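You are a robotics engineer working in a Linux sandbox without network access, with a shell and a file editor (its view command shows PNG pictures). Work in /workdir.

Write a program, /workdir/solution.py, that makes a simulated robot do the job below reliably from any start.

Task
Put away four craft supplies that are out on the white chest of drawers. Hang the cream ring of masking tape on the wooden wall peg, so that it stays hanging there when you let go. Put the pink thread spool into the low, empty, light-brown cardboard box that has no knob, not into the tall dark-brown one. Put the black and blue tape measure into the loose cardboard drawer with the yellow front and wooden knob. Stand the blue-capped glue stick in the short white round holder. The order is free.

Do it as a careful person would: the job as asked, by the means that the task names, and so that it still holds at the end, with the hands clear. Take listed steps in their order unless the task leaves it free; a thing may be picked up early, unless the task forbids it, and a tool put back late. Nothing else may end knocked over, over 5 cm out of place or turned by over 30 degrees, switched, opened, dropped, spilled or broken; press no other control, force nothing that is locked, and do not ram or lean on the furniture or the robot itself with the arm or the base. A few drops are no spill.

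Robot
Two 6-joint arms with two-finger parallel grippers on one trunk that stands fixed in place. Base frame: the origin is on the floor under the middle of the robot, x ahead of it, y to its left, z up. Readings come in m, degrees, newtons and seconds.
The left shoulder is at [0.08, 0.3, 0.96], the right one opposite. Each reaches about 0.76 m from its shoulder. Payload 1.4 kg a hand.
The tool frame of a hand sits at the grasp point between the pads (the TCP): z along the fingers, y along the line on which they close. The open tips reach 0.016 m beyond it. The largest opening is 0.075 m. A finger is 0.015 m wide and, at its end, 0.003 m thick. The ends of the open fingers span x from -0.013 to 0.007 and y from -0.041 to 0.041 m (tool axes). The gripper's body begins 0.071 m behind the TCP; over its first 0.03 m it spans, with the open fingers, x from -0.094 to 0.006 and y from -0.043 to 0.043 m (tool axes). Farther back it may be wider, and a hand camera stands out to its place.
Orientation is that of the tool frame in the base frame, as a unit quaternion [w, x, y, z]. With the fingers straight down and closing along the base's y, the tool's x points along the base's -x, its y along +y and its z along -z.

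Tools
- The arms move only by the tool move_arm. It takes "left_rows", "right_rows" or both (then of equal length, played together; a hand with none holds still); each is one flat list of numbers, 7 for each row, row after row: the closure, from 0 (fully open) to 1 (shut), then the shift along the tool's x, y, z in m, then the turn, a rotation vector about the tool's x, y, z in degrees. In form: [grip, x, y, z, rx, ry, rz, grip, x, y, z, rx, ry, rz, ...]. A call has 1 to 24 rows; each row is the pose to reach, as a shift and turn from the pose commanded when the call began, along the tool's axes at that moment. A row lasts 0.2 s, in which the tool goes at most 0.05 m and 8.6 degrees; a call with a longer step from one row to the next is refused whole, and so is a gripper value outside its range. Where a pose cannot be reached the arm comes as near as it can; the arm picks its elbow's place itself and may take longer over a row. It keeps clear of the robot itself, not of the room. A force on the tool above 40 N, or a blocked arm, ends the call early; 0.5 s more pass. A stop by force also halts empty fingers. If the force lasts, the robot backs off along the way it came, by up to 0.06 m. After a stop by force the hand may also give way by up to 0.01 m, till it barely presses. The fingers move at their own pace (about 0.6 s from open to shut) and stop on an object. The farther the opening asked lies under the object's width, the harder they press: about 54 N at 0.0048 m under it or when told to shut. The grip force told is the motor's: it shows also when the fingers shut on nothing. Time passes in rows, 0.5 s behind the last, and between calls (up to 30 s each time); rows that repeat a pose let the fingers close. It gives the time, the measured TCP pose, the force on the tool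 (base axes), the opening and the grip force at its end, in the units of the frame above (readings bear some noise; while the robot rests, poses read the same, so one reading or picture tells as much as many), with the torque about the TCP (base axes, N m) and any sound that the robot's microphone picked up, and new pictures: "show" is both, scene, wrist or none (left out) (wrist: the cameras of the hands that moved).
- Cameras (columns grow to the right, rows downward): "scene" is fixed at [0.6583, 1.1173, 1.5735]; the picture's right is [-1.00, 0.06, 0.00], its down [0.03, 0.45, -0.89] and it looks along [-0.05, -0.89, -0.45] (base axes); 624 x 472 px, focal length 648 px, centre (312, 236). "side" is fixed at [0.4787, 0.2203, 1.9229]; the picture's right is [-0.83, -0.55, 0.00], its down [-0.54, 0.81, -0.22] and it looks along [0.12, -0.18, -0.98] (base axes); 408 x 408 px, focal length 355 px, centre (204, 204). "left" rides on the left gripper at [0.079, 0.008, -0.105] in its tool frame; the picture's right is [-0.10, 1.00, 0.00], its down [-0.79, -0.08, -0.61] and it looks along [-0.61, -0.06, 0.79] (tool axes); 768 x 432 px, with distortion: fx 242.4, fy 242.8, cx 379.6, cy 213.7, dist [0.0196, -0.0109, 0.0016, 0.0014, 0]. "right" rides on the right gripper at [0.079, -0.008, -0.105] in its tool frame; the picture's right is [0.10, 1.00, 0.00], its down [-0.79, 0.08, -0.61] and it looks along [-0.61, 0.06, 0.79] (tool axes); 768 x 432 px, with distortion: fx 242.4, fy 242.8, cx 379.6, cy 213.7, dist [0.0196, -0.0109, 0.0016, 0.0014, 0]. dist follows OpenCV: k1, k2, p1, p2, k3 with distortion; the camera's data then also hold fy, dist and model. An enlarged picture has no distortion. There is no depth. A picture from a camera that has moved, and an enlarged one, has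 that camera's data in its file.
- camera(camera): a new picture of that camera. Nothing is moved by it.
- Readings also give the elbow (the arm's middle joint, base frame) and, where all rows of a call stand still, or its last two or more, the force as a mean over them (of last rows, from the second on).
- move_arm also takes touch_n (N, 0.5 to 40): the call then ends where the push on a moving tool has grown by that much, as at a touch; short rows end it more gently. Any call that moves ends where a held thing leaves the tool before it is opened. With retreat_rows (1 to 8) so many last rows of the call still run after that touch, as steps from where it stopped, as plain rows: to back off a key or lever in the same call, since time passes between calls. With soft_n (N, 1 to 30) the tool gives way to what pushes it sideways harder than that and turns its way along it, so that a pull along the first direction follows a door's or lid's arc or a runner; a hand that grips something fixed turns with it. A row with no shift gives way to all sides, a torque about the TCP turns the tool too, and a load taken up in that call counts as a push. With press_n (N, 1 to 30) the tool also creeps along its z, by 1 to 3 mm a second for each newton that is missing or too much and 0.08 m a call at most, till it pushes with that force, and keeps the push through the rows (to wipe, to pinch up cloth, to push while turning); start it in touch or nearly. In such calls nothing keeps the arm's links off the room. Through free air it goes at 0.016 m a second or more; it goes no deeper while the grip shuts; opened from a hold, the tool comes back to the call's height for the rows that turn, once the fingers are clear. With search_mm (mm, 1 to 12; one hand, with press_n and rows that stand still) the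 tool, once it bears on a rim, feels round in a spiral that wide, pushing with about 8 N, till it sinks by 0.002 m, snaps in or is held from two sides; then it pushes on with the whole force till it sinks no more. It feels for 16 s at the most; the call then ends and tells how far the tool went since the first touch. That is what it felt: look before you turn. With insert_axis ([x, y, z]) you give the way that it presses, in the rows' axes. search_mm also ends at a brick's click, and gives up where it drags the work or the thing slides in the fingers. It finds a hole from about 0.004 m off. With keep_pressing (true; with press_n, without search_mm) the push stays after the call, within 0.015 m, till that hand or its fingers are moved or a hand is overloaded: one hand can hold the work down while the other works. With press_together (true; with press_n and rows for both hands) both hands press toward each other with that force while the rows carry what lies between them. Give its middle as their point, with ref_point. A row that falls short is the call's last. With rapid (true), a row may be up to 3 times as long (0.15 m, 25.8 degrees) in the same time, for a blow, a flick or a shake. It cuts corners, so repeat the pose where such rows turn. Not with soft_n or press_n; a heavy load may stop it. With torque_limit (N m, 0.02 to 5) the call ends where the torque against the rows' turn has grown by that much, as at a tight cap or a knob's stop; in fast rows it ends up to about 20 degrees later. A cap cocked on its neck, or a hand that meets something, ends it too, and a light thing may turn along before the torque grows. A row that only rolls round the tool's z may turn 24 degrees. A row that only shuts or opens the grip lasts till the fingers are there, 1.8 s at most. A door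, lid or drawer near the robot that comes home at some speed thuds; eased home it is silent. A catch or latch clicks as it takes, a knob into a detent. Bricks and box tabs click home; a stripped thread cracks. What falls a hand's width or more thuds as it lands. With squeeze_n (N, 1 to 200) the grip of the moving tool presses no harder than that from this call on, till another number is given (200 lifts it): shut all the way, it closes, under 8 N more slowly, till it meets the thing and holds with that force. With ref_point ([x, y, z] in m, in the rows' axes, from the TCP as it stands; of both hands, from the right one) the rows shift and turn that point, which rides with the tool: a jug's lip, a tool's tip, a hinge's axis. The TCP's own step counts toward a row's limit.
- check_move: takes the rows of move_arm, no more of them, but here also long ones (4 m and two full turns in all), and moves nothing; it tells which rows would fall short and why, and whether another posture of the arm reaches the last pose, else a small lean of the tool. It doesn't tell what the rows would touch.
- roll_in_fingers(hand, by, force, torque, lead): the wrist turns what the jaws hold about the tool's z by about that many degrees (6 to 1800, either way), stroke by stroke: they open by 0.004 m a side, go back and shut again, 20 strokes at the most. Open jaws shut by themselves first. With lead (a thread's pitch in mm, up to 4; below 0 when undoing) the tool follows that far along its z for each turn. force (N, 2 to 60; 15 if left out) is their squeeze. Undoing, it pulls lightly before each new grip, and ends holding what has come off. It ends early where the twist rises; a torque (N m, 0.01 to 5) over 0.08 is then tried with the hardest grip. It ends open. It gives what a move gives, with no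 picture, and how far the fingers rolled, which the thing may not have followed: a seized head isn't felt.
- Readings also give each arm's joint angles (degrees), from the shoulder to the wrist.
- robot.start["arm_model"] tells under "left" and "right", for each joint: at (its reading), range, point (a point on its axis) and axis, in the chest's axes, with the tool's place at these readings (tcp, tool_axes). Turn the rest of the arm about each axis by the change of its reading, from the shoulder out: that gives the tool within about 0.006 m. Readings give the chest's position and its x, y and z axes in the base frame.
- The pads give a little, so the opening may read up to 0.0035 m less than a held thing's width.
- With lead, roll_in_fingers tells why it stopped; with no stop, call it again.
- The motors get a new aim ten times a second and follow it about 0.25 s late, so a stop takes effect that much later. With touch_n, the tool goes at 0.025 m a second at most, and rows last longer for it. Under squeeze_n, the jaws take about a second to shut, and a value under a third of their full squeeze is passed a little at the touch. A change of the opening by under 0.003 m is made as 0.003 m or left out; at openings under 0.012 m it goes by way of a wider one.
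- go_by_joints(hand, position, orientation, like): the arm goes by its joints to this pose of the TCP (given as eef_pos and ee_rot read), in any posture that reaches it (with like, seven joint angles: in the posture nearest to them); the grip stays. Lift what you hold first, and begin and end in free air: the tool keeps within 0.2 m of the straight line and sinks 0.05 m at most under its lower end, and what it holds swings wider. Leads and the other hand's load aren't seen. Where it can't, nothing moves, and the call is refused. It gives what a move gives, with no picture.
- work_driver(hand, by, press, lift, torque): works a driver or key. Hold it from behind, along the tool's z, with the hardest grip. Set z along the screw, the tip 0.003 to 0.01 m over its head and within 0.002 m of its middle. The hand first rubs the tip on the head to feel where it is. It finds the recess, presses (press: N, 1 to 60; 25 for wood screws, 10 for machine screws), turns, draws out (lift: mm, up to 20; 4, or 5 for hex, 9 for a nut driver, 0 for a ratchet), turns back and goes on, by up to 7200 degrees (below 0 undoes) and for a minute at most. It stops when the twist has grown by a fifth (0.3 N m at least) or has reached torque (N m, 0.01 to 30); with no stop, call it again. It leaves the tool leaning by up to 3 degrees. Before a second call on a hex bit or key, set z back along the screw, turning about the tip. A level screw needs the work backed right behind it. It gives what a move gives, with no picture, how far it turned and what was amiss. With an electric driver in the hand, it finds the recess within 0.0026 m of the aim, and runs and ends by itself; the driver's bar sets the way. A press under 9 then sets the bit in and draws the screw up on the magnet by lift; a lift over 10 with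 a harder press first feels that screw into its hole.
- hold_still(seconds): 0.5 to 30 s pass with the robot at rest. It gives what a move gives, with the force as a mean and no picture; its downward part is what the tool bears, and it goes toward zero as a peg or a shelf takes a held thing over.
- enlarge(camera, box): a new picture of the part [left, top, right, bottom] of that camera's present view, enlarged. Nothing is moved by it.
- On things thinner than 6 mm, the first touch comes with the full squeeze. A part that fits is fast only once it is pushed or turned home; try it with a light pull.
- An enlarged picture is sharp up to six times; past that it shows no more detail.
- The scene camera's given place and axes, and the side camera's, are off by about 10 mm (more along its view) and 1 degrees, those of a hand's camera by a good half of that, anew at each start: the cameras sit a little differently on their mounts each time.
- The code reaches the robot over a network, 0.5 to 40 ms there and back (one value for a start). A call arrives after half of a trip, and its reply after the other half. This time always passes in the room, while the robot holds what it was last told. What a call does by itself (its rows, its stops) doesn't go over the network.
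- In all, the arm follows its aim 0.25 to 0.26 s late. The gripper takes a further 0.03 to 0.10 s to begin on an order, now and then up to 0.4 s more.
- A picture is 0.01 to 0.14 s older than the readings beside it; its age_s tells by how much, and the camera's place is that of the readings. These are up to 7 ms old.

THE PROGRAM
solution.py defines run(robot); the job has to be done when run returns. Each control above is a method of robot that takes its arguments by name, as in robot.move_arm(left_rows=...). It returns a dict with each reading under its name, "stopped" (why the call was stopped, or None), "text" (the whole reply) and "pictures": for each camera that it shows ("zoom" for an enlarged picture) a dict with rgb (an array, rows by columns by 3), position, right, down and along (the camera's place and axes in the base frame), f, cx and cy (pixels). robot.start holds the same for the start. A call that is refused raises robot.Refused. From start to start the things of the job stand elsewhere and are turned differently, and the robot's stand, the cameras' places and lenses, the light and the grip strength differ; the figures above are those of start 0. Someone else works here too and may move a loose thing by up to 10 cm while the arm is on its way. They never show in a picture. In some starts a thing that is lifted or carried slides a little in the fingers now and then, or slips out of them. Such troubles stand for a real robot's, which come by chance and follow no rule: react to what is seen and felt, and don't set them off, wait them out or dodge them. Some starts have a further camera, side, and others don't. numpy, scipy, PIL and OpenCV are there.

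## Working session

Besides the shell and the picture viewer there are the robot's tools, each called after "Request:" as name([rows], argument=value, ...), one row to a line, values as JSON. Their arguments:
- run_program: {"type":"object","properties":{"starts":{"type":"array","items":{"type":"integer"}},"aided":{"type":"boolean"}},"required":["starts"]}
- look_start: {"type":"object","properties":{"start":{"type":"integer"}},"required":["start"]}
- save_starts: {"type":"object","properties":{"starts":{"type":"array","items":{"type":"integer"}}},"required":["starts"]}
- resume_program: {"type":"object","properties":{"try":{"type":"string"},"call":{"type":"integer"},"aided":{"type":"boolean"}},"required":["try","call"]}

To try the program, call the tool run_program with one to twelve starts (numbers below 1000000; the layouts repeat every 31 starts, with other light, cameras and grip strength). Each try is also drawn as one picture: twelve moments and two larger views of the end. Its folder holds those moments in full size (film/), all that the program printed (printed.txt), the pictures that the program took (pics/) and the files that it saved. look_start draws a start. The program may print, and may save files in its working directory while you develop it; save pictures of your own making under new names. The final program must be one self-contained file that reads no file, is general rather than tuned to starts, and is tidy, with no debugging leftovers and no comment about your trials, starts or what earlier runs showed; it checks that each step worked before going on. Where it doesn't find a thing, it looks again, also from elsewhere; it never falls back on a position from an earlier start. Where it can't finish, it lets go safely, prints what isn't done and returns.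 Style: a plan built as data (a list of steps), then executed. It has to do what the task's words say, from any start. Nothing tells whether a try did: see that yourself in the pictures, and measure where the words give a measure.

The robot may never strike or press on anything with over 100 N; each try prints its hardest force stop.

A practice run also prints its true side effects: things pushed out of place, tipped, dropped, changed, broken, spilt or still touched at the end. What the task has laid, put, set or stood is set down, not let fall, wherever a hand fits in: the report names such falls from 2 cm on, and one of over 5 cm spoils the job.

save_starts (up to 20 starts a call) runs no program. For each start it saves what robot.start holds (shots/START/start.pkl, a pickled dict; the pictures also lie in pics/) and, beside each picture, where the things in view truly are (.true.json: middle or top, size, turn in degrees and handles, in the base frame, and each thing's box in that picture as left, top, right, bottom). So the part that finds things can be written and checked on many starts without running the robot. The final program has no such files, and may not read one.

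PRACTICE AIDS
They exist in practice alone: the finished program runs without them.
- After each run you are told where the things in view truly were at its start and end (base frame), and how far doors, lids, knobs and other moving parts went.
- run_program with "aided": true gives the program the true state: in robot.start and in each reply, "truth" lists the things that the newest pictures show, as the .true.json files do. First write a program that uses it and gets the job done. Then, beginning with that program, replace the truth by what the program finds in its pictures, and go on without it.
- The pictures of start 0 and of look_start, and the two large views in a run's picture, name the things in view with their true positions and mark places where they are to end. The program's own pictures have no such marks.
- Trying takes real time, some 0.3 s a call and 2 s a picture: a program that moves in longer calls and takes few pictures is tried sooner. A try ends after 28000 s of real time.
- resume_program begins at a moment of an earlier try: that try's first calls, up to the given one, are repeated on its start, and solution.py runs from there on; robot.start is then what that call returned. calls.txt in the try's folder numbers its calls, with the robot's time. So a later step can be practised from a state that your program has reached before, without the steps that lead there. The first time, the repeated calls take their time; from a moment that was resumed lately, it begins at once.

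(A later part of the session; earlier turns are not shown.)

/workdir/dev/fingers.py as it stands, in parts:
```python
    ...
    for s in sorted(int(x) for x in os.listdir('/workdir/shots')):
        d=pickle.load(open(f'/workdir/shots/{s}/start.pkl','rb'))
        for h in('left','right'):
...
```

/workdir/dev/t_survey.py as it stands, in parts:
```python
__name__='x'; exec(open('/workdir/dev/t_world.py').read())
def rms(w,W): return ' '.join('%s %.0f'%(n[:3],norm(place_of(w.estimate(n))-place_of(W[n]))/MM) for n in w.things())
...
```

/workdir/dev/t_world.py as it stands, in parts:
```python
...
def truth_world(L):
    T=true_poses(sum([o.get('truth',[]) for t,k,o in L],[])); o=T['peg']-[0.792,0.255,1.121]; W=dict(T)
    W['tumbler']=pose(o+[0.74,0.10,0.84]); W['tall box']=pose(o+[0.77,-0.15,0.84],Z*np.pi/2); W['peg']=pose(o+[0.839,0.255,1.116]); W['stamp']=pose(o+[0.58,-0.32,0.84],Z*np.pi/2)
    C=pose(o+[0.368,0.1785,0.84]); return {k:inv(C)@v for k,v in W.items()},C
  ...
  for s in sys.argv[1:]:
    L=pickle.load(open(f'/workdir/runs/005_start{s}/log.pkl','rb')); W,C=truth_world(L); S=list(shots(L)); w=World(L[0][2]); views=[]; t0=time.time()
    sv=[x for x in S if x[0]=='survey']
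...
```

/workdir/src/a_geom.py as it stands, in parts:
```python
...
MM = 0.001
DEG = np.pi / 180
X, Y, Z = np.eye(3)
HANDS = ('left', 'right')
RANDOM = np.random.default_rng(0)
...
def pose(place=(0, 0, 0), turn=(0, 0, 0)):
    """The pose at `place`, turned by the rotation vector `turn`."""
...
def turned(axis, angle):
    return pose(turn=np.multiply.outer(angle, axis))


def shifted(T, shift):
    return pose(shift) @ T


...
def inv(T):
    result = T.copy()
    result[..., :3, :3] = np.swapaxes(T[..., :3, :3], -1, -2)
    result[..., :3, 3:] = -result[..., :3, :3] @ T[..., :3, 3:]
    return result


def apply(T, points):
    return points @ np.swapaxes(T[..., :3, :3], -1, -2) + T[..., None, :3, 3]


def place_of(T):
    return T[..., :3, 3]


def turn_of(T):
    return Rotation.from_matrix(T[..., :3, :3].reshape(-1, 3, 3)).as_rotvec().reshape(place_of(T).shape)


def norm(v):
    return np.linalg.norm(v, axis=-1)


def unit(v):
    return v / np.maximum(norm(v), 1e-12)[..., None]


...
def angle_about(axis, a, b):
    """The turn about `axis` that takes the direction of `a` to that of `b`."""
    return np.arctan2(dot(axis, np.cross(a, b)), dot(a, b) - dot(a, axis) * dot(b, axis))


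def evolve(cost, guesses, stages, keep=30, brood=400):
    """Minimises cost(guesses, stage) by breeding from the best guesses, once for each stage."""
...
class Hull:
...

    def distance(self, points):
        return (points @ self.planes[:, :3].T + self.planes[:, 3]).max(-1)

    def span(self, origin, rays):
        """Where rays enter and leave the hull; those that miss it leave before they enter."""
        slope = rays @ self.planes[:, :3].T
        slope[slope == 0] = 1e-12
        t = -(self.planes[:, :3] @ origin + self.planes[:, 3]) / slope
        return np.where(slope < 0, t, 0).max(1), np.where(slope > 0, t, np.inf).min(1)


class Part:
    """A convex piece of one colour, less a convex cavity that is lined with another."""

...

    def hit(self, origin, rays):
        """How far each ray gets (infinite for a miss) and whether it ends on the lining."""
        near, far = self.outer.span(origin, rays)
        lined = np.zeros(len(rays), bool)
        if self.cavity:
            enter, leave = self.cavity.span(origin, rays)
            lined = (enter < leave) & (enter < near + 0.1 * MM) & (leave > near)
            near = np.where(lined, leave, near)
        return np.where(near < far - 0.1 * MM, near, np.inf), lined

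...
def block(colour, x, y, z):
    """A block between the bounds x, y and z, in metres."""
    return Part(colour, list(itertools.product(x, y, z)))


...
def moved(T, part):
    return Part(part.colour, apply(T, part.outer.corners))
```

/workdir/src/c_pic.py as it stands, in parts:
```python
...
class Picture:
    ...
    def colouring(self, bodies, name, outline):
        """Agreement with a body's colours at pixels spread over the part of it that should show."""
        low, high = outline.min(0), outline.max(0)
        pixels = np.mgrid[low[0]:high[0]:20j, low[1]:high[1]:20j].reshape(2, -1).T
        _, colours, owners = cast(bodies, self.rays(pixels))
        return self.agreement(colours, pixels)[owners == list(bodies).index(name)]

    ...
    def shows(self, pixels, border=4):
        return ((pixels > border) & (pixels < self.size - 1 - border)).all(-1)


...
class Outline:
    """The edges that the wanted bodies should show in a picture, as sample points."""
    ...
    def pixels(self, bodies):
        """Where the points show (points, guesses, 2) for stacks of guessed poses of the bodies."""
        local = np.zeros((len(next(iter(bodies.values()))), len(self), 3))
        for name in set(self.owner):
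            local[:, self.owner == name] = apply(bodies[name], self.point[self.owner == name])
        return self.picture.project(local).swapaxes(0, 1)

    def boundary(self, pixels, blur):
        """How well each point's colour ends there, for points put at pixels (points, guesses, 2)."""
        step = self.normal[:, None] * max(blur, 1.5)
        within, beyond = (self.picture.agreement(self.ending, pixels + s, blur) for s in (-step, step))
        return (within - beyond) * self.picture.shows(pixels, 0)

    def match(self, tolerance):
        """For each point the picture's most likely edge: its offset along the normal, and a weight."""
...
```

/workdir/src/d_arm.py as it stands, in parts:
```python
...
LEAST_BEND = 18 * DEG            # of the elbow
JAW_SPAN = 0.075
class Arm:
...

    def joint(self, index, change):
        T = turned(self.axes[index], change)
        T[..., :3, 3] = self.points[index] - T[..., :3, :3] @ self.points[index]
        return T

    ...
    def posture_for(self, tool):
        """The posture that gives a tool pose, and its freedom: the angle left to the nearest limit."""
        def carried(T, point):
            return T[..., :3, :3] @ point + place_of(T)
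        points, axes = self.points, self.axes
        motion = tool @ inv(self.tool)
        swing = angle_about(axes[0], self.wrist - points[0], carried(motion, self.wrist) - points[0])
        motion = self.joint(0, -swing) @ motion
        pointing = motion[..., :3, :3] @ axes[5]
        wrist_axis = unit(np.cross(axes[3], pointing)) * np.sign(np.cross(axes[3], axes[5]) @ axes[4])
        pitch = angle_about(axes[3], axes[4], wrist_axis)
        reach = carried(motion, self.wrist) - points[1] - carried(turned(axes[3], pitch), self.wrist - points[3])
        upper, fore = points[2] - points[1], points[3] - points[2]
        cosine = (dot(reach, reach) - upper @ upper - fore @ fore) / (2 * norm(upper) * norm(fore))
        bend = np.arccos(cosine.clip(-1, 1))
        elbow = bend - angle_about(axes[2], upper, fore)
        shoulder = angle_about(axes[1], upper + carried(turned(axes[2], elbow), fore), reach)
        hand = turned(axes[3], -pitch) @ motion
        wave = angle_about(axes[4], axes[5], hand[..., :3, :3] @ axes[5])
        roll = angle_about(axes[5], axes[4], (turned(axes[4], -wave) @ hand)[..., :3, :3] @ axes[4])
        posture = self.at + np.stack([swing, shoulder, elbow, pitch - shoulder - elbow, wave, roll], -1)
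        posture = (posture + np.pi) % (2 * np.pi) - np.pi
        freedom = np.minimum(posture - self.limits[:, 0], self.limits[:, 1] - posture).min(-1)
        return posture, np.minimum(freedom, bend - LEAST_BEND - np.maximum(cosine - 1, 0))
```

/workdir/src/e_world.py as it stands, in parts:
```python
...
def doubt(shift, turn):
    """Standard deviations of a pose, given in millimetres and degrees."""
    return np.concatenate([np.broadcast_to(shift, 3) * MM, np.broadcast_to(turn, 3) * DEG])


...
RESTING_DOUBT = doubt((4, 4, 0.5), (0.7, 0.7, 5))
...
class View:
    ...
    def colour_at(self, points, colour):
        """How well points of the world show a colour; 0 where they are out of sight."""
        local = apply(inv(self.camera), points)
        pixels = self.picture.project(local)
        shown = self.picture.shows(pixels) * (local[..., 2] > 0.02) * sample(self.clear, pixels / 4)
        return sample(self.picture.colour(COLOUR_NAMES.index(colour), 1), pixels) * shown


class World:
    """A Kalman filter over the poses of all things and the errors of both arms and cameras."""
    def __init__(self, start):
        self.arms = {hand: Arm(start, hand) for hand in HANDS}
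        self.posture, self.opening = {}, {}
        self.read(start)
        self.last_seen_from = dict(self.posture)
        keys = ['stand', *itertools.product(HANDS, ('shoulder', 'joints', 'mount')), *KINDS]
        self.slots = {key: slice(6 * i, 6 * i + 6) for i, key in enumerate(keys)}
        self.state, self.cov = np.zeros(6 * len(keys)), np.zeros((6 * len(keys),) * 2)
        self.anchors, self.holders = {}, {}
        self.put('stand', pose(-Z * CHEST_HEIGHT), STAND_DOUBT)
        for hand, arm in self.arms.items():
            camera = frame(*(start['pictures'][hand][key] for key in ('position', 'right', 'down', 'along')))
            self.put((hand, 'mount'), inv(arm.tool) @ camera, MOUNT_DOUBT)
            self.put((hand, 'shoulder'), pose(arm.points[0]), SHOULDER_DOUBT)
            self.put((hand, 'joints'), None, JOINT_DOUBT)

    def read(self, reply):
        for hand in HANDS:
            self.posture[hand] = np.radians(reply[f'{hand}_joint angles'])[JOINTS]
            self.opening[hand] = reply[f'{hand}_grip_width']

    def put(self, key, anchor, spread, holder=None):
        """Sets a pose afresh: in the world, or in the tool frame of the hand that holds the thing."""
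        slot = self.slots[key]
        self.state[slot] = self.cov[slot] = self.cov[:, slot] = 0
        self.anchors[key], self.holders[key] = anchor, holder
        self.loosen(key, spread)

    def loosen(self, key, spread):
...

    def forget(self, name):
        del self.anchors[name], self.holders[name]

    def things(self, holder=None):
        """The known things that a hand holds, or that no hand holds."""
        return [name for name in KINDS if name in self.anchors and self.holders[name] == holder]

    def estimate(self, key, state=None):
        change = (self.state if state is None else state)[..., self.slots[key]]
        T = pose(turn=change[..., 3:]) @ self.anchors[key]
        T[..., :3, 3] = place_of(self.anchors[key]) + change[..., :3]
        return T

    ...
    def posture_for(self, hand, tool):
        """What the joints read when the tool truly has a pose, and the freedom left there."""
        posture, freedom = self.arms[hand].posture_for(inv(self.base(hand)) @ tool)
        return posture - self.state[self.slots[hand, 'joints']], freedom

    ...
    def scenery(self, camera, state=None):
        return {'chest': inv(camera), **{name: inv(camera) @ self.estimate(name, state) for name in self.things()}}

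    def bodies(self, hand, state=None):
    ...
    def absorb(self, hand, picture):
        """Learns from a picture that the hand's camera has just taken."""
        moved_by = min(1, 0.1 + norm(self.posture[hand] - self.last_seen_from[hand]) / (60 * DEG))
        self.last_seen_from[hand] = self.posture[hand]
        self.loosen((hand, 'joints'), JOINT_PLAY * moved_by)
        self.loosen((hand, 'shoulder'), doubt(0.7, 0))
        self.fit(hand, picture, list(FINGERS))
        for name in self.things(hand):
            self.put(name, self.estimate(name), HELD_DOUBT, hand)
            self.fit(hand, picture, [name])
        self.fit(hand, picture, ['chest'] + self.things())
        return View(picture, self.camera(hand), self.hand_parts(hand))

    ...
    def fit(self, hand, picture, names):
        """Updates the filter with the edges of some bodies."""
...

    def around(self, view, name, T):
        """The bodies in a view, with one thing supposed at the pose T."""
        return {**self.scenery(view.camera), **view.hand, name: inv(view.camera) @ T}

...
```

```bash
cd /workdir; export OMP_NUM_THREADS=1 OPENBLAS_NUM_THREADS=1
python - <<'E'
s=open('src/a_geom.py').read()
a=s.index('''    def distance(self, points):
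        """Distance of points from the part'''); b=s.index('    def hit(self')
s=s[:a]+'''    def distance(self, points):
        """Distance of points from the part; negative inside it."""
        def past_edge(sideways, upward):
            return np.hypot(sideways.clip(0), upward.clip(0)) + np.maximum(sideways, upward).clip(None, 0)
        above, outside = points[:, 2] - self.high[2], self.outer.beyond_walls(points)
        distance = np.maximum(self.outer.distance(points), past_edge(outside, above))
        if self.cavity:
            inside = past_edge(-self.cavity.beyond_walls(points), above)
            floor = self.cavity.corners[:, 2].min()
            distance = np.maximum(distance, np.minimum(inside, points[:, 2] - floor) if floor > 0 else inside)
        return distance

'''+s[b:]
s=s.replace('''    def span(self''','''    def beyond_walls(self, points):
        walls = self.planes[np.abs(self.planes[:, 2]) < 0.01]
        return (points @ walls[:, :3].T + walls[:, 3]).max(-1, initial=-1)

    def span(self''')
open('src/a_geom.py','w').write(s)

s=open('src/c_pic.py').read()
s=s.replace('''        """Agreement with a body's colours at pixels spread over the part of it that should show."""''','''        """The colours that a body should show at pixels spread over it, and the agreement with them."""''')
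s=s.replace('''        return self.agreement(colours, pixels)[owners == list(bodies).index(name)]''','''        return np.column_stack([colours, self.agreement(colours, pixels)])[owners == list(bodies).index(name)]''')
open('src/c_pic.py','w').write(s)

s=open('src/e_world.py').read()
a=s.index('    def around(self')
s=s[:a].rstrip()+'\n'
s=s.replace('''        self.anchors, self.holders = {}, {}
''','''        self.anchors, self.holders = {}, {}
        self.missing = set(KINDS)      # never seen yet, or no longer where they were
''')
s=s.replace('''    def forget(self, name):
        del self.anchors[name], self.holders[name]
''','''    def forget(self, name):
        del self.anchors[name], self.holders[name]
        self.missing.add(name)
''')
s=s.replace('''        return {'chest': inv(camera), **{name: inv(camera) @ self.estimate(name, state) for name in self.things()}}
''','''        things = {name: inv(camera) @ self.estimate(name, state) for name in self.things() if name not in self.missing}
        return {'chest': inv(camera), **things}
''')
s=s.replace("self.fit(hand, picture, ['chest'] + self.things())","self.fit(hand, picture, list(self.scenery(self.camera(hand))))")
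s=s.replace('''        self.anchors[key], self.holders[key] = anchor, holder
''','''        self.anchors[key], self.holders[key] = anchor, holder
        self.missing.discard(key)
''')
open('src/e_world.py','w').write(s)
E
cat > src/f_find.py <<'E'


# ---------------------------------------------------------------------------------------------
# Finding things, and checking that they are still where they were
# ---------------------------------------------------------------------------------------------

WELL_SHOWN = 0.4       # share of a thing's outline that a view must show to tell that it is gone
GONE, FOUND, CERTAIN = 0.07, 0.13, 0.22      # scores of a supposed pose


def yaws(kind, rest, step):
    """The turns about the vertical, `step` degrees apart, in which a resting thing looks different."""
    return np.arange(0, max(kind.repeats if rest[2, 2] > 0.5 else 360, 1), step) * DEG


def middle_of(name, T):
    return apply(T, KINDS[name].centre[None])[..., 0, :]


class Finder:
    """Tests supposed poses of things against some views."""

    def __init__(self, world, views):
        self.world, self.views = world, views

    def outlines(self, name, T):
        for view in self.views:
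            bodies = {**self.world.scenery(view.camera), **view.hand, name: inv(view.camera) @ T}
            outline = Outline(view.picture, bodies, [name])
            if len(outline) > 8:
                yield outline, view, bodies

    def evidence(self, name, T):
        """How much of a thing the views would show at T, and how well they bear out its edges and colours."""
        shown, edges, colours = 0, [np.zeros(3)], [np.zeros((0, 2))]
        for outline, view, bodies in self.outlines(name, T):
            shown = max(shown, len(outline) / outline.whole[name])
            edges.append(outline.match(1.5)[1])
            colours.append(view.picture.colouring(bodies, name, outline.pixel))
        colour, agreement = np.vstack(colours).T
        groups = [agreement[colour == index] for index in np.unique(colour)]
        if not groups:
            return shown, 0
        colouring = np.average([np.log(group.mean()) for group in groups], weights=[min(len(group), 12) for group in groups])
        return shown, np.concatenate(edges).mean() * np.exp(colouring)

    def likely_places(self, name, rest):
        """Places on the chest top (for the peg: on the wall) at which the thing's telling colour shows."""
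        kind = KINDS[name]
        if name == 'peg':
            places = np.mgrid[CHEST_DEPTH:1, -CHEST_WIDTH:0.3:0.01, 0.1:0.45:0.01]
        else:
            places = np.mgrid[0:CHEST_DEPTH:0.008, -CHEST_WIDTH:0:0.008, 0:1]
        places = np.moveaxis(places, 0, -1)
        marks = [places[..., None, :] + apply(turned(Z, yaw) @ rest, kind.marks) for yaw in yaws(kind, rest, 45)]
        score = sum(view.colour_at(np.array(marks), kind.mark) for view in self.views).mean(-1).max(0)
        peaks = (score == ndimage.maximum_filter(score, 7)) & (score > 0.4 * score.max())
        return places[peaks][np.argsort(-score[peaks])[:8]]

    def settled(self, name, T, spread, blurs):
        """The pose near T at which the thing's outline best suits the views, and its cost."""
        outlines = list(self.outlines(name, T))
        if not outlines:
            return T, 0
        count = sum(len(outline) for outline, _, _ in outlines) + 20
        middle = pose(middle_of(name, T))

        def poses(guesses):
            return middle @ pose(guesses[..., :3], guesses[..., 3:]) @ inv(middle) @ T

        def cost(guesses, blur):
            stack = poses(guesses)
            return -sum(outline.boundary(outline.pixels({name: inv(view.camera) @ stack}), blur).sum(0)
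                        for outline, view, _ in outlines) / count
        best, least = evolve(cost, RANDOM.normal(size=(200, 6)) * spread, blurs, keep=15, brood=120)
        return poses(best), least

    def sightings(self, name):
        """Resting poses at which a thing may be, each as (score, name, pose)."""
        kind = KINDS[name]
        spread = doubt((3, 8, 8), 0) if name == 'peg' else doubt((8, 8, 0), (0, 0, 10))
        for rest in (pose(), *kind.toppled):
            for place in self.likely_places(name, rest):
                tries = [self.settled(name, pose(place, Z * yaw) @ rest, spread, (3, 2)) for yaw in yaws(kind, rest, 30)]
                for T, _ in sorted(tries, key=lambda attempt: attempt[1])[:2]:
                    T, _ = self.settled(name, T, spread / 3, (2, 1, 1, 0))
                    yield self.evidence(name, T)[1], name, T

    def is_free(self, name, T):
        """Whether a thing at T would stand clear of the things that are known to be there."""
        others = [other for other in self.world.things() if other != name and other not in self.world.missing]
        return Obstacles(self.world, others, fixtures=()).room(apply(T, KINDS[name].skin)) > -1 * MM

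    def find(self, names, spread=RESTING_DOUBT):
        """Looks for things and enters those found, the surest first."""
        wanted = set(names)
        sightings = [sighting for name in names for sighting in self.sightings(name)]
        for score, name, T in sorted(sightings, key=lambda sighting: -sighting[0]):
            if name in wanted and score > FOUND and self.is_free(name, T):
                self.world.put(name, T, PEG_DOUBT if name == 'peg' else spread)
                wanted.remove(name)

    def review(self, names):
        """Checks that things are still where they were, and follows those that have been moved."""
        for name in names:
            before = self.world.estimate(name)
            shown, score = self.evidence(name, before)
            if score > CERTAIN:
                self.world.missing.discard(name)
            elif shown > WELL_SHOWN or name in self.world.missing:
                better = [(new, T) for new, _, T in self.sightings(name) if new > max(FOUND, 1.5 * score)
                          and norm(place_of(T) - place_of(before)) < 0.15 and self.is_free(name, T)]
                if better:
                    self.world.put(name, max(better, key=lambda sighting: sighting[0])[1], RESTING_DOUBT)
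                elif score < GONE:
                    self.world.missing.add(name)
E
sed -i 's/^LOOSE_DOUBT = .*/PEG_DOUBT = doubt(10, 0.5)\nLOOSE_DOUBT = doubt(4, 4)/' src/e_world.py
cat > src/g_plan.py <<'E'


# ---------------------------------------------------------------------------------------------
# Room to move in
# ---------------------------------------------------------------------------------------------

AMPLE = 0.03      # more room than this counts for no more
FIXTURES = [
    block('white', (0, CHEST_DEPTH), (-CHEST_WIDTH, 0), (-0.2, 0)),      # the chest
    block('grey', (-0.3, 0.5), (-1, 0.5), (-0.3, -0.06)),                # its knobs, the bench, the stand
    block('grey', (CHEST_DEPTH, 0.7), (-1, 0.5), (-0.1, 0.7)),           # the wall
    block('wood', (0.2, 0.5), (-1, 0.1), (0.49, 0.7)),                   # the shelf
    block('black', (0.4, 0.5), (-1, -0.07), (0.3, 0.5)),                 # its brackets
    block('wood', (0, 0.35), (0.14, 0.5), (-0.1, 0.08)),                 # the press on the bench
    block('wood', (0.06, 0.23), (0.18, 0.5), (0, 0.23)),                 # its screw and handle
]


class Obstacles:
    def __init__(self, world, names, fixtures=FIXTURES):
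        self.parts = [(part, pose()) for part in fixtures]
        self.parts += [(part, world.estimate(name)) for name in names for part in SHAPES[name]]

    def distances(self, points, radii=0):
        """How far balls round the points (..., n, 3) are from the nearest obstacle, up to AMPLE."""
        flat, radii = points.reshape(-1, 3), np.broadcast_to(radii, points.shape[:-1]).ravel()
        lowest = flat[:, 2] - radii - AMPLE
        distances = np.full(len(flat), AMPLE)
        for part, T in self.parts:
            corners = apply(T, part.outer.corners)
            low, high = corners.min(0), corners.max(0)
            near = np.flatnonzero(lowest < high[2])
            for axis in range(3):
                near = near[np.abs(flat[near, axis] - (low + high)[axis] / 2) < (high - low)[axis] / 2 + radii[near] + AMPLE]
            distances[near] = np.minimum(distances[near], part.distance(apply(inv(T), flat[near])) - radii[near])
        return distances.reshape(points.shape[:-1])

    def room(self, points, radii=0):
        return self.distances(points, radii).min(-1)


def finger_points():
    """Points on the skin of the finger that opens toward +y, with the jaws shut."""
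    tip, root = (part.outer.corners for part in SHAPES['finger+'])
    across = np.array([(0, 0, 1, 0), (1, 0, 0, 0), (0, 1, 0, 0), (0, 0, 0, 1), (0, 0.5, 0, 0.5)])
    return np.vstack([np.linspace(across @ tip[:4], across @ tip[4:], 6).reshape(-1, 3),
                      np.linspace(across @ root[:4], across @ root[4:], 7)[1:].reshape(-1, 3)])


FINGER_POINTS = finger_points()
# Balls (x, y, z, radius in the tool frame) round a finger's foot, the palm, the motor and the camera.
FOOT_BALLS = np.array([(x, 15, -63, 11) for x in range(-86, 0, 14)]) * MM
HAND_BALLS = np.array([*((x, y, -81, 17) for x in (-80, -56, -32, -8) for y in (-29, 0, 29)),
                       *((-44, 0, z, 33) for z in (-120, -150, -180)),
                       *((x, 0, -120, 12) for x in (0, 20, 40, 60))]) * MM
CAMERA_BEHIND_LENS, CAMERA_RADIUS = 0.011, 0.021


def arm_room(world, hand, obstacles, postures, opening):
    """The room that an arm and its hand have in postures (guesses, n, 6), with the jaws at `opening`."""
    arm, links = world.arms[hand], world.links(hand, postures)
    tool = links[5] @ arm.tool
    finger = np.vstack([np.pad(FINGER_POINTS, ((0, 0), (0, 1))), FOOT_BALLS])
    finger = finger + np.multiply.outer(np.reshape(opening, (-1, 1, 1)), (0, 0.5, 0, 0))
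    camera = apply(world.estimate((hand, 'mount')), -CAMERA_BEHIND_LENS * Z[None])
    balls = [(apply(tool, finger[..., :3] * (1, side, 1)), finger[0, 0, :, 3]) for side in (1, -1)]
    balls += [(apply(tool, HAND_BALLS[:, :3]), HAND_BALLS[:, 3]), (apply(tool, camera), [CAMERA_RADIUS]),
              (apply(links[2], np.linspace(arm.points[2], arm.points[3], 6)), [0.04] * 6),
              (apply(links[3], np.array([arm.points[4], 1.6 * arm.points[4] - 0.6 * arm.wrist])), [0.04] * 2)]
    points, radii = zip(*balls)
    return obstacles.room(np.concatenate(points, -2), np.concatenate(radii))


# ---------------------------------------------------------------------------------------------
# Planning how to take a thing, carry it and set it down
# ---------------------------------------------------------------------------------------------

IMPOSSIBLE = 50                          # the cost from which on a plan is not carried out
PAD = np.array([-3, 0, 3]) * MM          # the middle of the pads in the tool frame
APPROACH = 0.075                         # length of the straight way to a grasp
RELEASE_GAP = 5 * MM
FULL_TURN = (-4, 4)


def shortage(have, need, wish):
    """The cost of having less than one wishes; below `need` it is IMPOSSIBLE."""
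    return 3 * ((wish - have).clip(0) / wish) ** 2 + (have < need) * IMPOSSIBLE * (1 + (need - have) / wish)


def line(end, shift, count):
    """Poses (guesses, count, 4, 4) from `end` on along `shift`."""
    return shifted(end[:, None], shift[:, None] * np.linspace(0, 1, count)[:, None])


@dataclass
class Grip:
    """A way to pinch a thing: its width there and the ranges of the pinched point, in millimetres."""
    width: float
    x: tuple = (0, 0)
    y: tuple = (0, 0)
    z: tuple = (0, 0)
    spin: tuple = FULL_TURN      # of the whole grip about the thing's z
    turn: float = 0              # degrees from closing along the thing's y to closing along its z

    def bounds(self):
        pinched = np.array([self.x, self.y, self.z]) * MM
        return np.vstack([pinched, self.spin, (-1, 1), FULL_TURN, (0, 1), (4 * MM, 18 * MM)])

    def taking(self, T, choices):
        """For a thing at T: the tool's pose in the thing's frame, the way up from there, the opening."""
        spin, side, pitch, slant, gap = choices[:, 3:].T
        grasp = (turned(Z, spin) @ pose(choices[:, :3], X * self.turn * DEG) @ turned(Z, np.pi * (side > 0))
                 @ turned(Y, np.pi + pitch) @ pose(-PAD))
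        way = unit(Z * (1 - slant[:, None]) - (T @ grasp)[:, :3, 2] * slant[:, None])
        return grasp, APPROACH * way, np.minimum(self.width * MM + 2 * gap, JAW_SPAN)


def leaning(choices):
    yaw, toward, lean = choices[:, :3].T
    return turned(Z, toward) @ turned(Y, lean) @ turned(Z, yaw - toward)


@dataclass
class Into:
    """The goal of resting in an open container; `leans` are costs of leaning by 0, 45, 90 ... degrees."""
    name: str
    leans: tuple
    hover = 0.018

    def bounds(self):
        return np.array([FULL_TURN, FULL_TURN, (0, np.pi), (-0.025, 0.025), (-0.025, 0.025), (0, 0.035), (0, 1)])

    def setting(self, T, thing, grasp, choices):
        """For the container at T: the thing's last pose, the ways in and out, and what they cost."""
        lean, x, y, drop, slant = choices[:, 2:].T
        walls = SHAPES[self.name][0]
        rest = leaning(choices)
        lowest = apply(rest, KINDS[thing].corners)[..., 2].min(-1)
        place = np.stack([x, y, walls.cavity.corners[:, 2].min() + drop - lowest], -1)
        rest = T @ shifted(rest, place - middle_of(thing, rest) * (1, 1, 0))
        way = Z - (rest @ grasp)[:, :3, 2] * (1, 1, 0) * slant[:, None]
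        way *= np.maximum(walls.high[2] + 0.025 - self.hover - drop, 0.03)[:, None]
        cost = np.interp(lean, np.linspace(0, np.pi, len(self.leans)), self.leans) + 250 * drop + 20 * np.hypot(x, y)
        return rest, way, way + Z * self.hover, cost

    def holds(self, T, thing, thing_pose):
        middle = apply(inv(T), middle_of(thing, thing_pose)[None])
        return SHAPES[self.name][0].cavity.distance(middle)[0] < 0


@dataclass
class Onto:
    """The goal of a ring hanging on the peg."""
    name: str
    hover = 0.025
    LENGTH, RADIUS, BORE = 0.086, 0.006, 0.038

    def bounds(self):
        return np.array([FULL_TURN, FULL_TURN, (0, 30 * DEG), (0.025, 0.062)])

    def setting(self, T, thing, grasp, choices):
        lean, out = choices[:, 2:].T
        rest = T @ turned(Y, -90 * DEG) @ leaning(choices)
        axis, outward = rest[:, :3, 2], -T[:3, 0]
        upward = unit(Z - axis * axis[:, 2:])
        bearing = place_of(T) + outward * out[:, None] + Z * (self.RADIUS + KINDS[thing].centre[2] * np.abs(axis[:, 2:]))
        rest = shifted(rest, bearing - self.BORE * upward - middle_of(thing, rest))
        way = outward * (self.LENGTH - out + 0.04 + self.BORE * np.sin(lean))[:, None]
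        return rest, way, 0.07 * axis, 2 * (lean / (20 * DEG)) ** 2 + 2 * ((out - 0.035) / 0.025) ** 2

    def holds(self, T, thing, thing_pose):
        x, y, z = apply(inv(T), middle_of(thing, thing_pose)[None])[0]
        return -self.LENGTH + 0.008 < x < 0 and np.hypot(y, z) < self.BORE + 0.008


@dataclass
class Plan:
    hand: str
    grip: Grip
    take: np.ndarray       # the choices for Grip.taking
    put: np.ndarray        # the choices for the goal's setting
    cost: float


def drawn(bounds, count):
    """Random choices, of which a good share lie right on a lower bound."""
    low, high = bounds.T
    return RANDOM.uniform(low - 0.5 * (high - low) * (low == 0), high, (count, len(bounds))).clip(low, high)


class Planner:
    """Weighs the ways in which one hand may take a thing and bring it to its goal."""

    def __init__(self, world, hand, thing, goal, grip):
        self.world, self.hand, self.thing, self.goal, self.grip = world, hand, thing, goal, grip
        self.skin = KINDS[thing].skin
        self.all = Obstacles(world, world.things())
        self.others = Obstacles(world, [name for name in world.things() if name != thing])

    def judged(self, legs, cost):
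        """Adds the cost of legs, each (tool poses, opening, obstacles, needed room, the load's poses)."""
        solved = [self.world.posture_for(self.hand, tools) for tools, *_ in legs]
        cost = cost + sum(shortage(freedom.min(1), 0, 15 * DEG) for _, freedom in solved)
        worth = np.flatnonzero(cost < IMPOSSIBLE)
        worth = worth[np.argsort(cost[worth] + RANDOM.exponential(3, len(worth)))[:900]]
        crowding = np.full(len(cost), 10.0 * IMPOSSIBLE)
        crowding[worth] = 0
        for (_, opening, obstacles, need, loads), (postures, _) in zip(legs, solved):
            if len(worth):
                room = arm_room(self.world, self.hand, obstacles, postures[worth], opening[worth])
                crowding[worth] += shortage(room.min(1), 2 * MM, 0.018) + shortage(room[:, -1], 8 * MM, AMPLE) / 3
                room = self.others.room(apply(loads[worth], self.skin))
                crowding[worth] += shortage(room.min(1), need, 0.014)
        return cost + crowding

    def take_leg(self, choices):
        T = self.world.estimate(self.thing)
        grasp, way, opening = self.grip.taking(T, choices)
        tools = line(T @ grasp, way, 4)
        askew = np.abs(tools[:, 0, 2, 1])
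        return grasp, (tools, opening, self.all, -3 * MM, (tools @ inv(grasp)[:, None])[:, 1:]), 30 * askew ** 2

    def put_leg(self, grasp, choices):
        rest, way_in, way_out, cost = self.goal.setting(self.world.estimate(self.goal.name), self.thing, grasp, choices)
        loads = line(shifted(rest, Z * self.goal.hover), way_in, 5)
        tools = np.concatenate([line(rest @ grasp, way_out, 3), loads @ grasp[..., None, :, :]], 1)
        return (tools, np.full(len(rest), self.grip.width * MM + 2 * RELEASE_GAP), self.others, 1 * MM, loads), cost

    def whole(self):
        """The best plan for a thing that is not yet in the hand."""
        bounds = np.vstack([self.grip.bounds(), self.goal.bounds()])
        split = len(self.grip.bounds())

        def cost(guesses, _):
            take, put = np.split(guesses.clip(*bounds.T), [split], 1)
            grasp, first, take_cost = self.take_leg(take)
            second, put_cost = self.put_leg(grasp, put)
            swing = norm(turn_of(inv(first[0][:, 0]) @ second[0][:, 0]))
            return self.judged([first, second], take_cost + put_cost + 0.3 * swing)
        takes = drawn(self.grip.bounds(), 20000)
        _, leg, costs = self.take_leg(takes)
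        costs = self.judged([leg], costs)
        takes = takes[np.argsort(costs)[:np.clip(np.sum(costs < IMPOSSIBLE), 30, 300)]]
        guesses = np.hstack([RANDOM.choice(takes, 20000), drawn(self.goal.bounds(), 20000)])
        best, least = evolve(cost, guesses, range(12), keep=40, brood=300)
        return Plan(self.hand, self.grip, *np.split(best.clip(*bounds.T), [split]), least)

    def rest_of(self, plan):
        """The plan made anew for the thing as it now sits in the hand."""
        bounds, grasp = self.goal.bounds(), inv(self.world.estimate(self.thing))

        def cost(guesses, _):
            leg, put_cost = self.put_leg(grasp, guesses.clip(*bounds.T))
            swing = norm(turn_of(inv(self.world.tool(self.hand)) @ leg[0][:, 0]))
            return self.judged([leg], put_cost + 0.6 * swing)
        near = plan.put + RANDOM.normal(0, 0.03, (300, len(bounds))) * np.ptp(bounds, axis=1)
        best, least = evolve(cost, np.vstack([plan.put, near, drawn(bounds, 2000)]), range(8), brood=200)
        return Plan(self.hand, self.grip, plan.take, best.clip(*bounds.T), least)


def route(world, hand, end):
    """Postures from the present one to `end` that keep the arm and its load clear, and the least room."""
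    start, obstacles = world.posture[hand], Obstacles(world, world.things())
    load = [apply(world.estimate(name), KINDS[name].skin[::2]) for name in world.things(hand)]
    arm = world.arms[hand]
    share = np.linspace(0, 1, 21)[:, None]

    def paths(bends):
        bulge = 4 * share * (1 - share) * (bends[:, None, :6] + bends[:, None, 6:] * (2 * share - 1))
        return start + (end - start) * share + bulge

    def room(postures):
        tools = world.links(hand, postures)[5] @ arm.tool
        return np.min([arm_room(world, hand, obstacles, postures, world.opening[hand]),
                       *(obstacles.room(apply(tools, points)) for points in load)], axis=0)

    def cost(bends, _):
        postures = paths(bends)[:, 1:-1]
        cramped = (AMPLE - room(postures)) / AMPLE
        beyond = (np.abs(postures - arm.limits.mean(1)) - np.ptp(arm.limits, axis=1) / 2 + 3 * DEG).clip(0)
        straight = (arm.straight + LEAST_BEND - postures[..., 2]).clip(0)
        return (cramped ** 2 + 4 * cramped.clip(0.7) - 2.8).sum(1) + 30 * (beyond.sum(2) + straight).sum(1) + 2 * norm(bends)
    bends = np.zeros(12)
    if cost(bends[None], None)[0] > 0.3:
        bends, _ = evolve(cost, np.vstack([bends, RANDOM.normal(0, 12 * DEG, (200, 12))]), range(8), keep=20, brood=100)
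    path = paths(bends[None])
    return path[0], room(path)[0, 2:-2].min()
E
python - <<'E'
s=open('/workdir/src/d_arm.py').read()
s=s.replace('''
    def joint(self''','''        self.straight = self.at[2] - angle_about(self.axes[2], *np.diff(self.points[1:4], axis=0))

    def joint(self''')
s=s.replace("elbow = bend - angle_about(axes[2], upper, fore)","elbow = self.straight + bend - self.at[2]")
open('/workdir/src/d_arm.py','w').write(s)
E
cat > src/h_steps.py <<'E'


# ---------------------------------------------------------------------------------------------
# The job
# ---------------------------------------------------------------------------------------------

@dataclass
class Step:
    words: str
    thing: str
    goal: object
    grips: list
    squeeze: float      # newtons


STEPS = [
    Step('put the tape measure into the drawer', 'measure', Into('drawer', (0, 5, 2, 5, 5)),
         [Grip(32, x=(-8, 8), z=(36, 48), spin=(0, 0)),
          Grip(67, x=(-4, 4), y=(-5, 5), z=(33, 33), spin=(0, 0), turn=90)], 35),
    Step('stand the glue stick in the holder', 'glue', Into('holder', (0, 15, 99, 99, 99)), [Grip(24, z=(45, 87))], 25),
    Step('put the thread spool into the box', 'spool', Into('box', (0, 4, 1, 4, 0)), [Grip(30, z=(16, 28))], 25),
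    Step('hang the masking tape on the peg', 'ring', Onto('peg'), [Grip(19, y=(47, 47), z=(16, 19))], 30),
]
E
cat > dev/t_plan.py <<'E'
__name__='x'; exec(open('/workdir/dev/t_world.py').read())
def true_world(s):
    d=pickle.load(open(f'/workdir/shots/{s}/start.pkl','rb')) if 0 else None
    L=pickle.load(open(f'/workdir/runs/005_start{s}/log.pkl','rb')); W,C=truth_world(L); w=World(L[0][2]); w.put('stand',inv(C),doubt(1,0.1))
    for n in KINDS: w.put(n,W[n],doubt(1,1))
    return w
def att(T):
    z=T[:3,2]; return 'p%s tilt%.0f az%.0f camz%.2f'%(np.round(place_of(T)/MM).astype(int),np.degrees(np.arccos(-z[2])),np.degrees(np.arctan2(z[1],z[0])),T[2,0])
def describe(w,st,p):
    P=Planner(w,p.hand,st.thing,st.goal,p.grip); g,l1,_=P.take_leg(p.take[None]); l2,c=P.put_leg(g,p.put[None]); o=''
    for tools,op,obs,_,loads in(l1,l2):
        q,f=w.posture_for(p.hand,tools); o+='\n      %s free%.0f room%.0f load%.0f q%s'%(att(tools[0,0]),f.min()/DEG,arm_room(w,p.hand,obs,q,op).min()/MM,P.others.room(apply(loads,P.skin)).min()/MM,np.round(q[0,0]/DEG).astype(int))
    return '%s %s cost %.1f pinch%s gap%.0f lean%.0f put%s'%(st.thing,p.hand,p.cost,np.round(p.take[:3]/MM),p.take[7]/MM,p.put[2]/DEG,np.round(p.put[3:]/MM))+o
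if len(sys.argv)>1 and sys.argv[0].endswith('t_plan.py'):
  for s in sys.argv[1:]:
    w=true_world(s); print('start',s)
    for st in STEPS:
        t0=time.time(); ps=sorted([Planner(w,h,st.thing,st.goal,g).whole() for h in HANDS for g in st.grips],key=lambda p:p.cost); p=ps[0]
        print(' ',describe(w,st,p),[round(p.cost,1) for p in ps],'%.1fs'%(time.time()-t0))
        g=p.grip.taking(w.estimate(st.thing),p.take[None])[0]; w.put(st.thing,st.goal.setting(w.estimate(st.goal.name),st.thing,g,p.put[None])[0][0],doubt(1,1))
E
(ulimit -v 2500000; timeout 500 python dev/t_plan.py 0 9)
```

```text
start 0
  measure left cost 1.0 pinch[-3.  0. 45.] gap15 lean0 put[ -3.  -1.   0. 571.]
      p[ 65 -49  47] tilt21 az0 camz-0.36 free33 room15 load24 q[17 30 88 42 96 16]
      p[  77 -158   49] tilt21 az3 camz-0.36 free18 room9 load12 q[ 29  44  65  53 101  31] [np.float64(1.0), np.float64(3.3), np.float64(230.4), np.float64(241.2)] 13.1s
  glue right cost 1.3 pinch[ 0.  0. 87.] gap18 lean0 put[ -1.   4.   0. 228.]
      p[  48 -300   88] tilt30 az26 camz-0.50 free38 room18 load22 q[30 26 87 38 92  3]
      p[ 112 -389   91] tilt30 az16 camz-0.50 free15 room7 load17 q[17 31 78 41 90  0] [np.float64(1.3), np.float64(4.2)] 8.4s
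  spool right cost 6.0 pinch[ 0.  0. 27.] gap12 lean11 put[  3.  11.   8. 345.]
      p[ 148 -250   27] tilt41 az16 camz-0.65 free26 room10 load29 q[ 31  47  71  23 100  12]
      p[ 258 -351   40] tilt49 az-9 camz-0.75 free11 room6 load11 q[ 20  59  50  25 111  28] [np.float64(6.0), np.float64(14.9)] 5.1s
  ring left cost 5.0 pinch[ 0. 47. 19.] gap8 lean8 put[58.]
      p[ 178 -101   20] tilt28 az-41 camz-0.47 free15 room3 load22 q[ 16  58  47  49  79 -22]
      p[396  42 215] tilt104 az-18 camz-0.75 free9 room17 load30 q[  0  67  45 -37  73 -34] [np.float64(5.0), np.float64(1148.9)] 4.3s
start 9
  measure left cost 1.0 pinch[ 1.  0. 45.] gap16 lean0 put[-1. -1.  0.  0.]
      p[ 69 -49  46] tilt30 az0 camz-0.50 free44 room16 load25 q[ 27  19 107  27 103  24]
      p[  80 -158   49] tilt30 az2 camz-0.50 free31 room8 load14 q[ 39  34  83  40 109  37] [np.float64(1.0), np.float64(1.6), np.float64(173.4), np.float64(259.6)] 13.7s
  glue right cost 1.5 pinch[ 0.  0. 87.] gap14 lean0 put[1. 3. 0. 0.]
      p[  48 -300   88] tilt28 az16 camz-0.47 free35 room15 load25 q[ 28  13 103  36  96  11]
      p[ 111 -389   91] tilt28 az-5 camz-0.47 free20 room7 load18 q[14 20 93 40 99 17] [np.float64(1.5), np.float64(4.5)] 8.3s
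  spool right cost 3.5 pinch[ 0.  0. 27.] gap15 lean0 put[  1.   8.   7. 110.]
      p[ 148 -250   27] tilt40 az26 camz-0.64 free61 room11 load28 q[27 32 96 12 90  0]
      p[ 256 -349   37] tilt40 az-14 camz-0.64 free17 room9 load17 q[ 17  50  62  33 109  25] [np.float64(3.5), np.float64(66.9)] 6.1s
  ring left cost 2.7 pinch[ 0. 47. 19.] gap17 lean0 put[35.]
      p[ 178 -101   20] tilt38 az-41 camz-0.62 free43 room3 load25 q[ 22  40  84  19  79 -15]
      p[429  52 204] tilt111 az-32 camz-0.46 free15 room16 load23 q[  1  71  49 -55  61 -48] [np.float64(2.7), np.float64(903.3)] 5.0s
```

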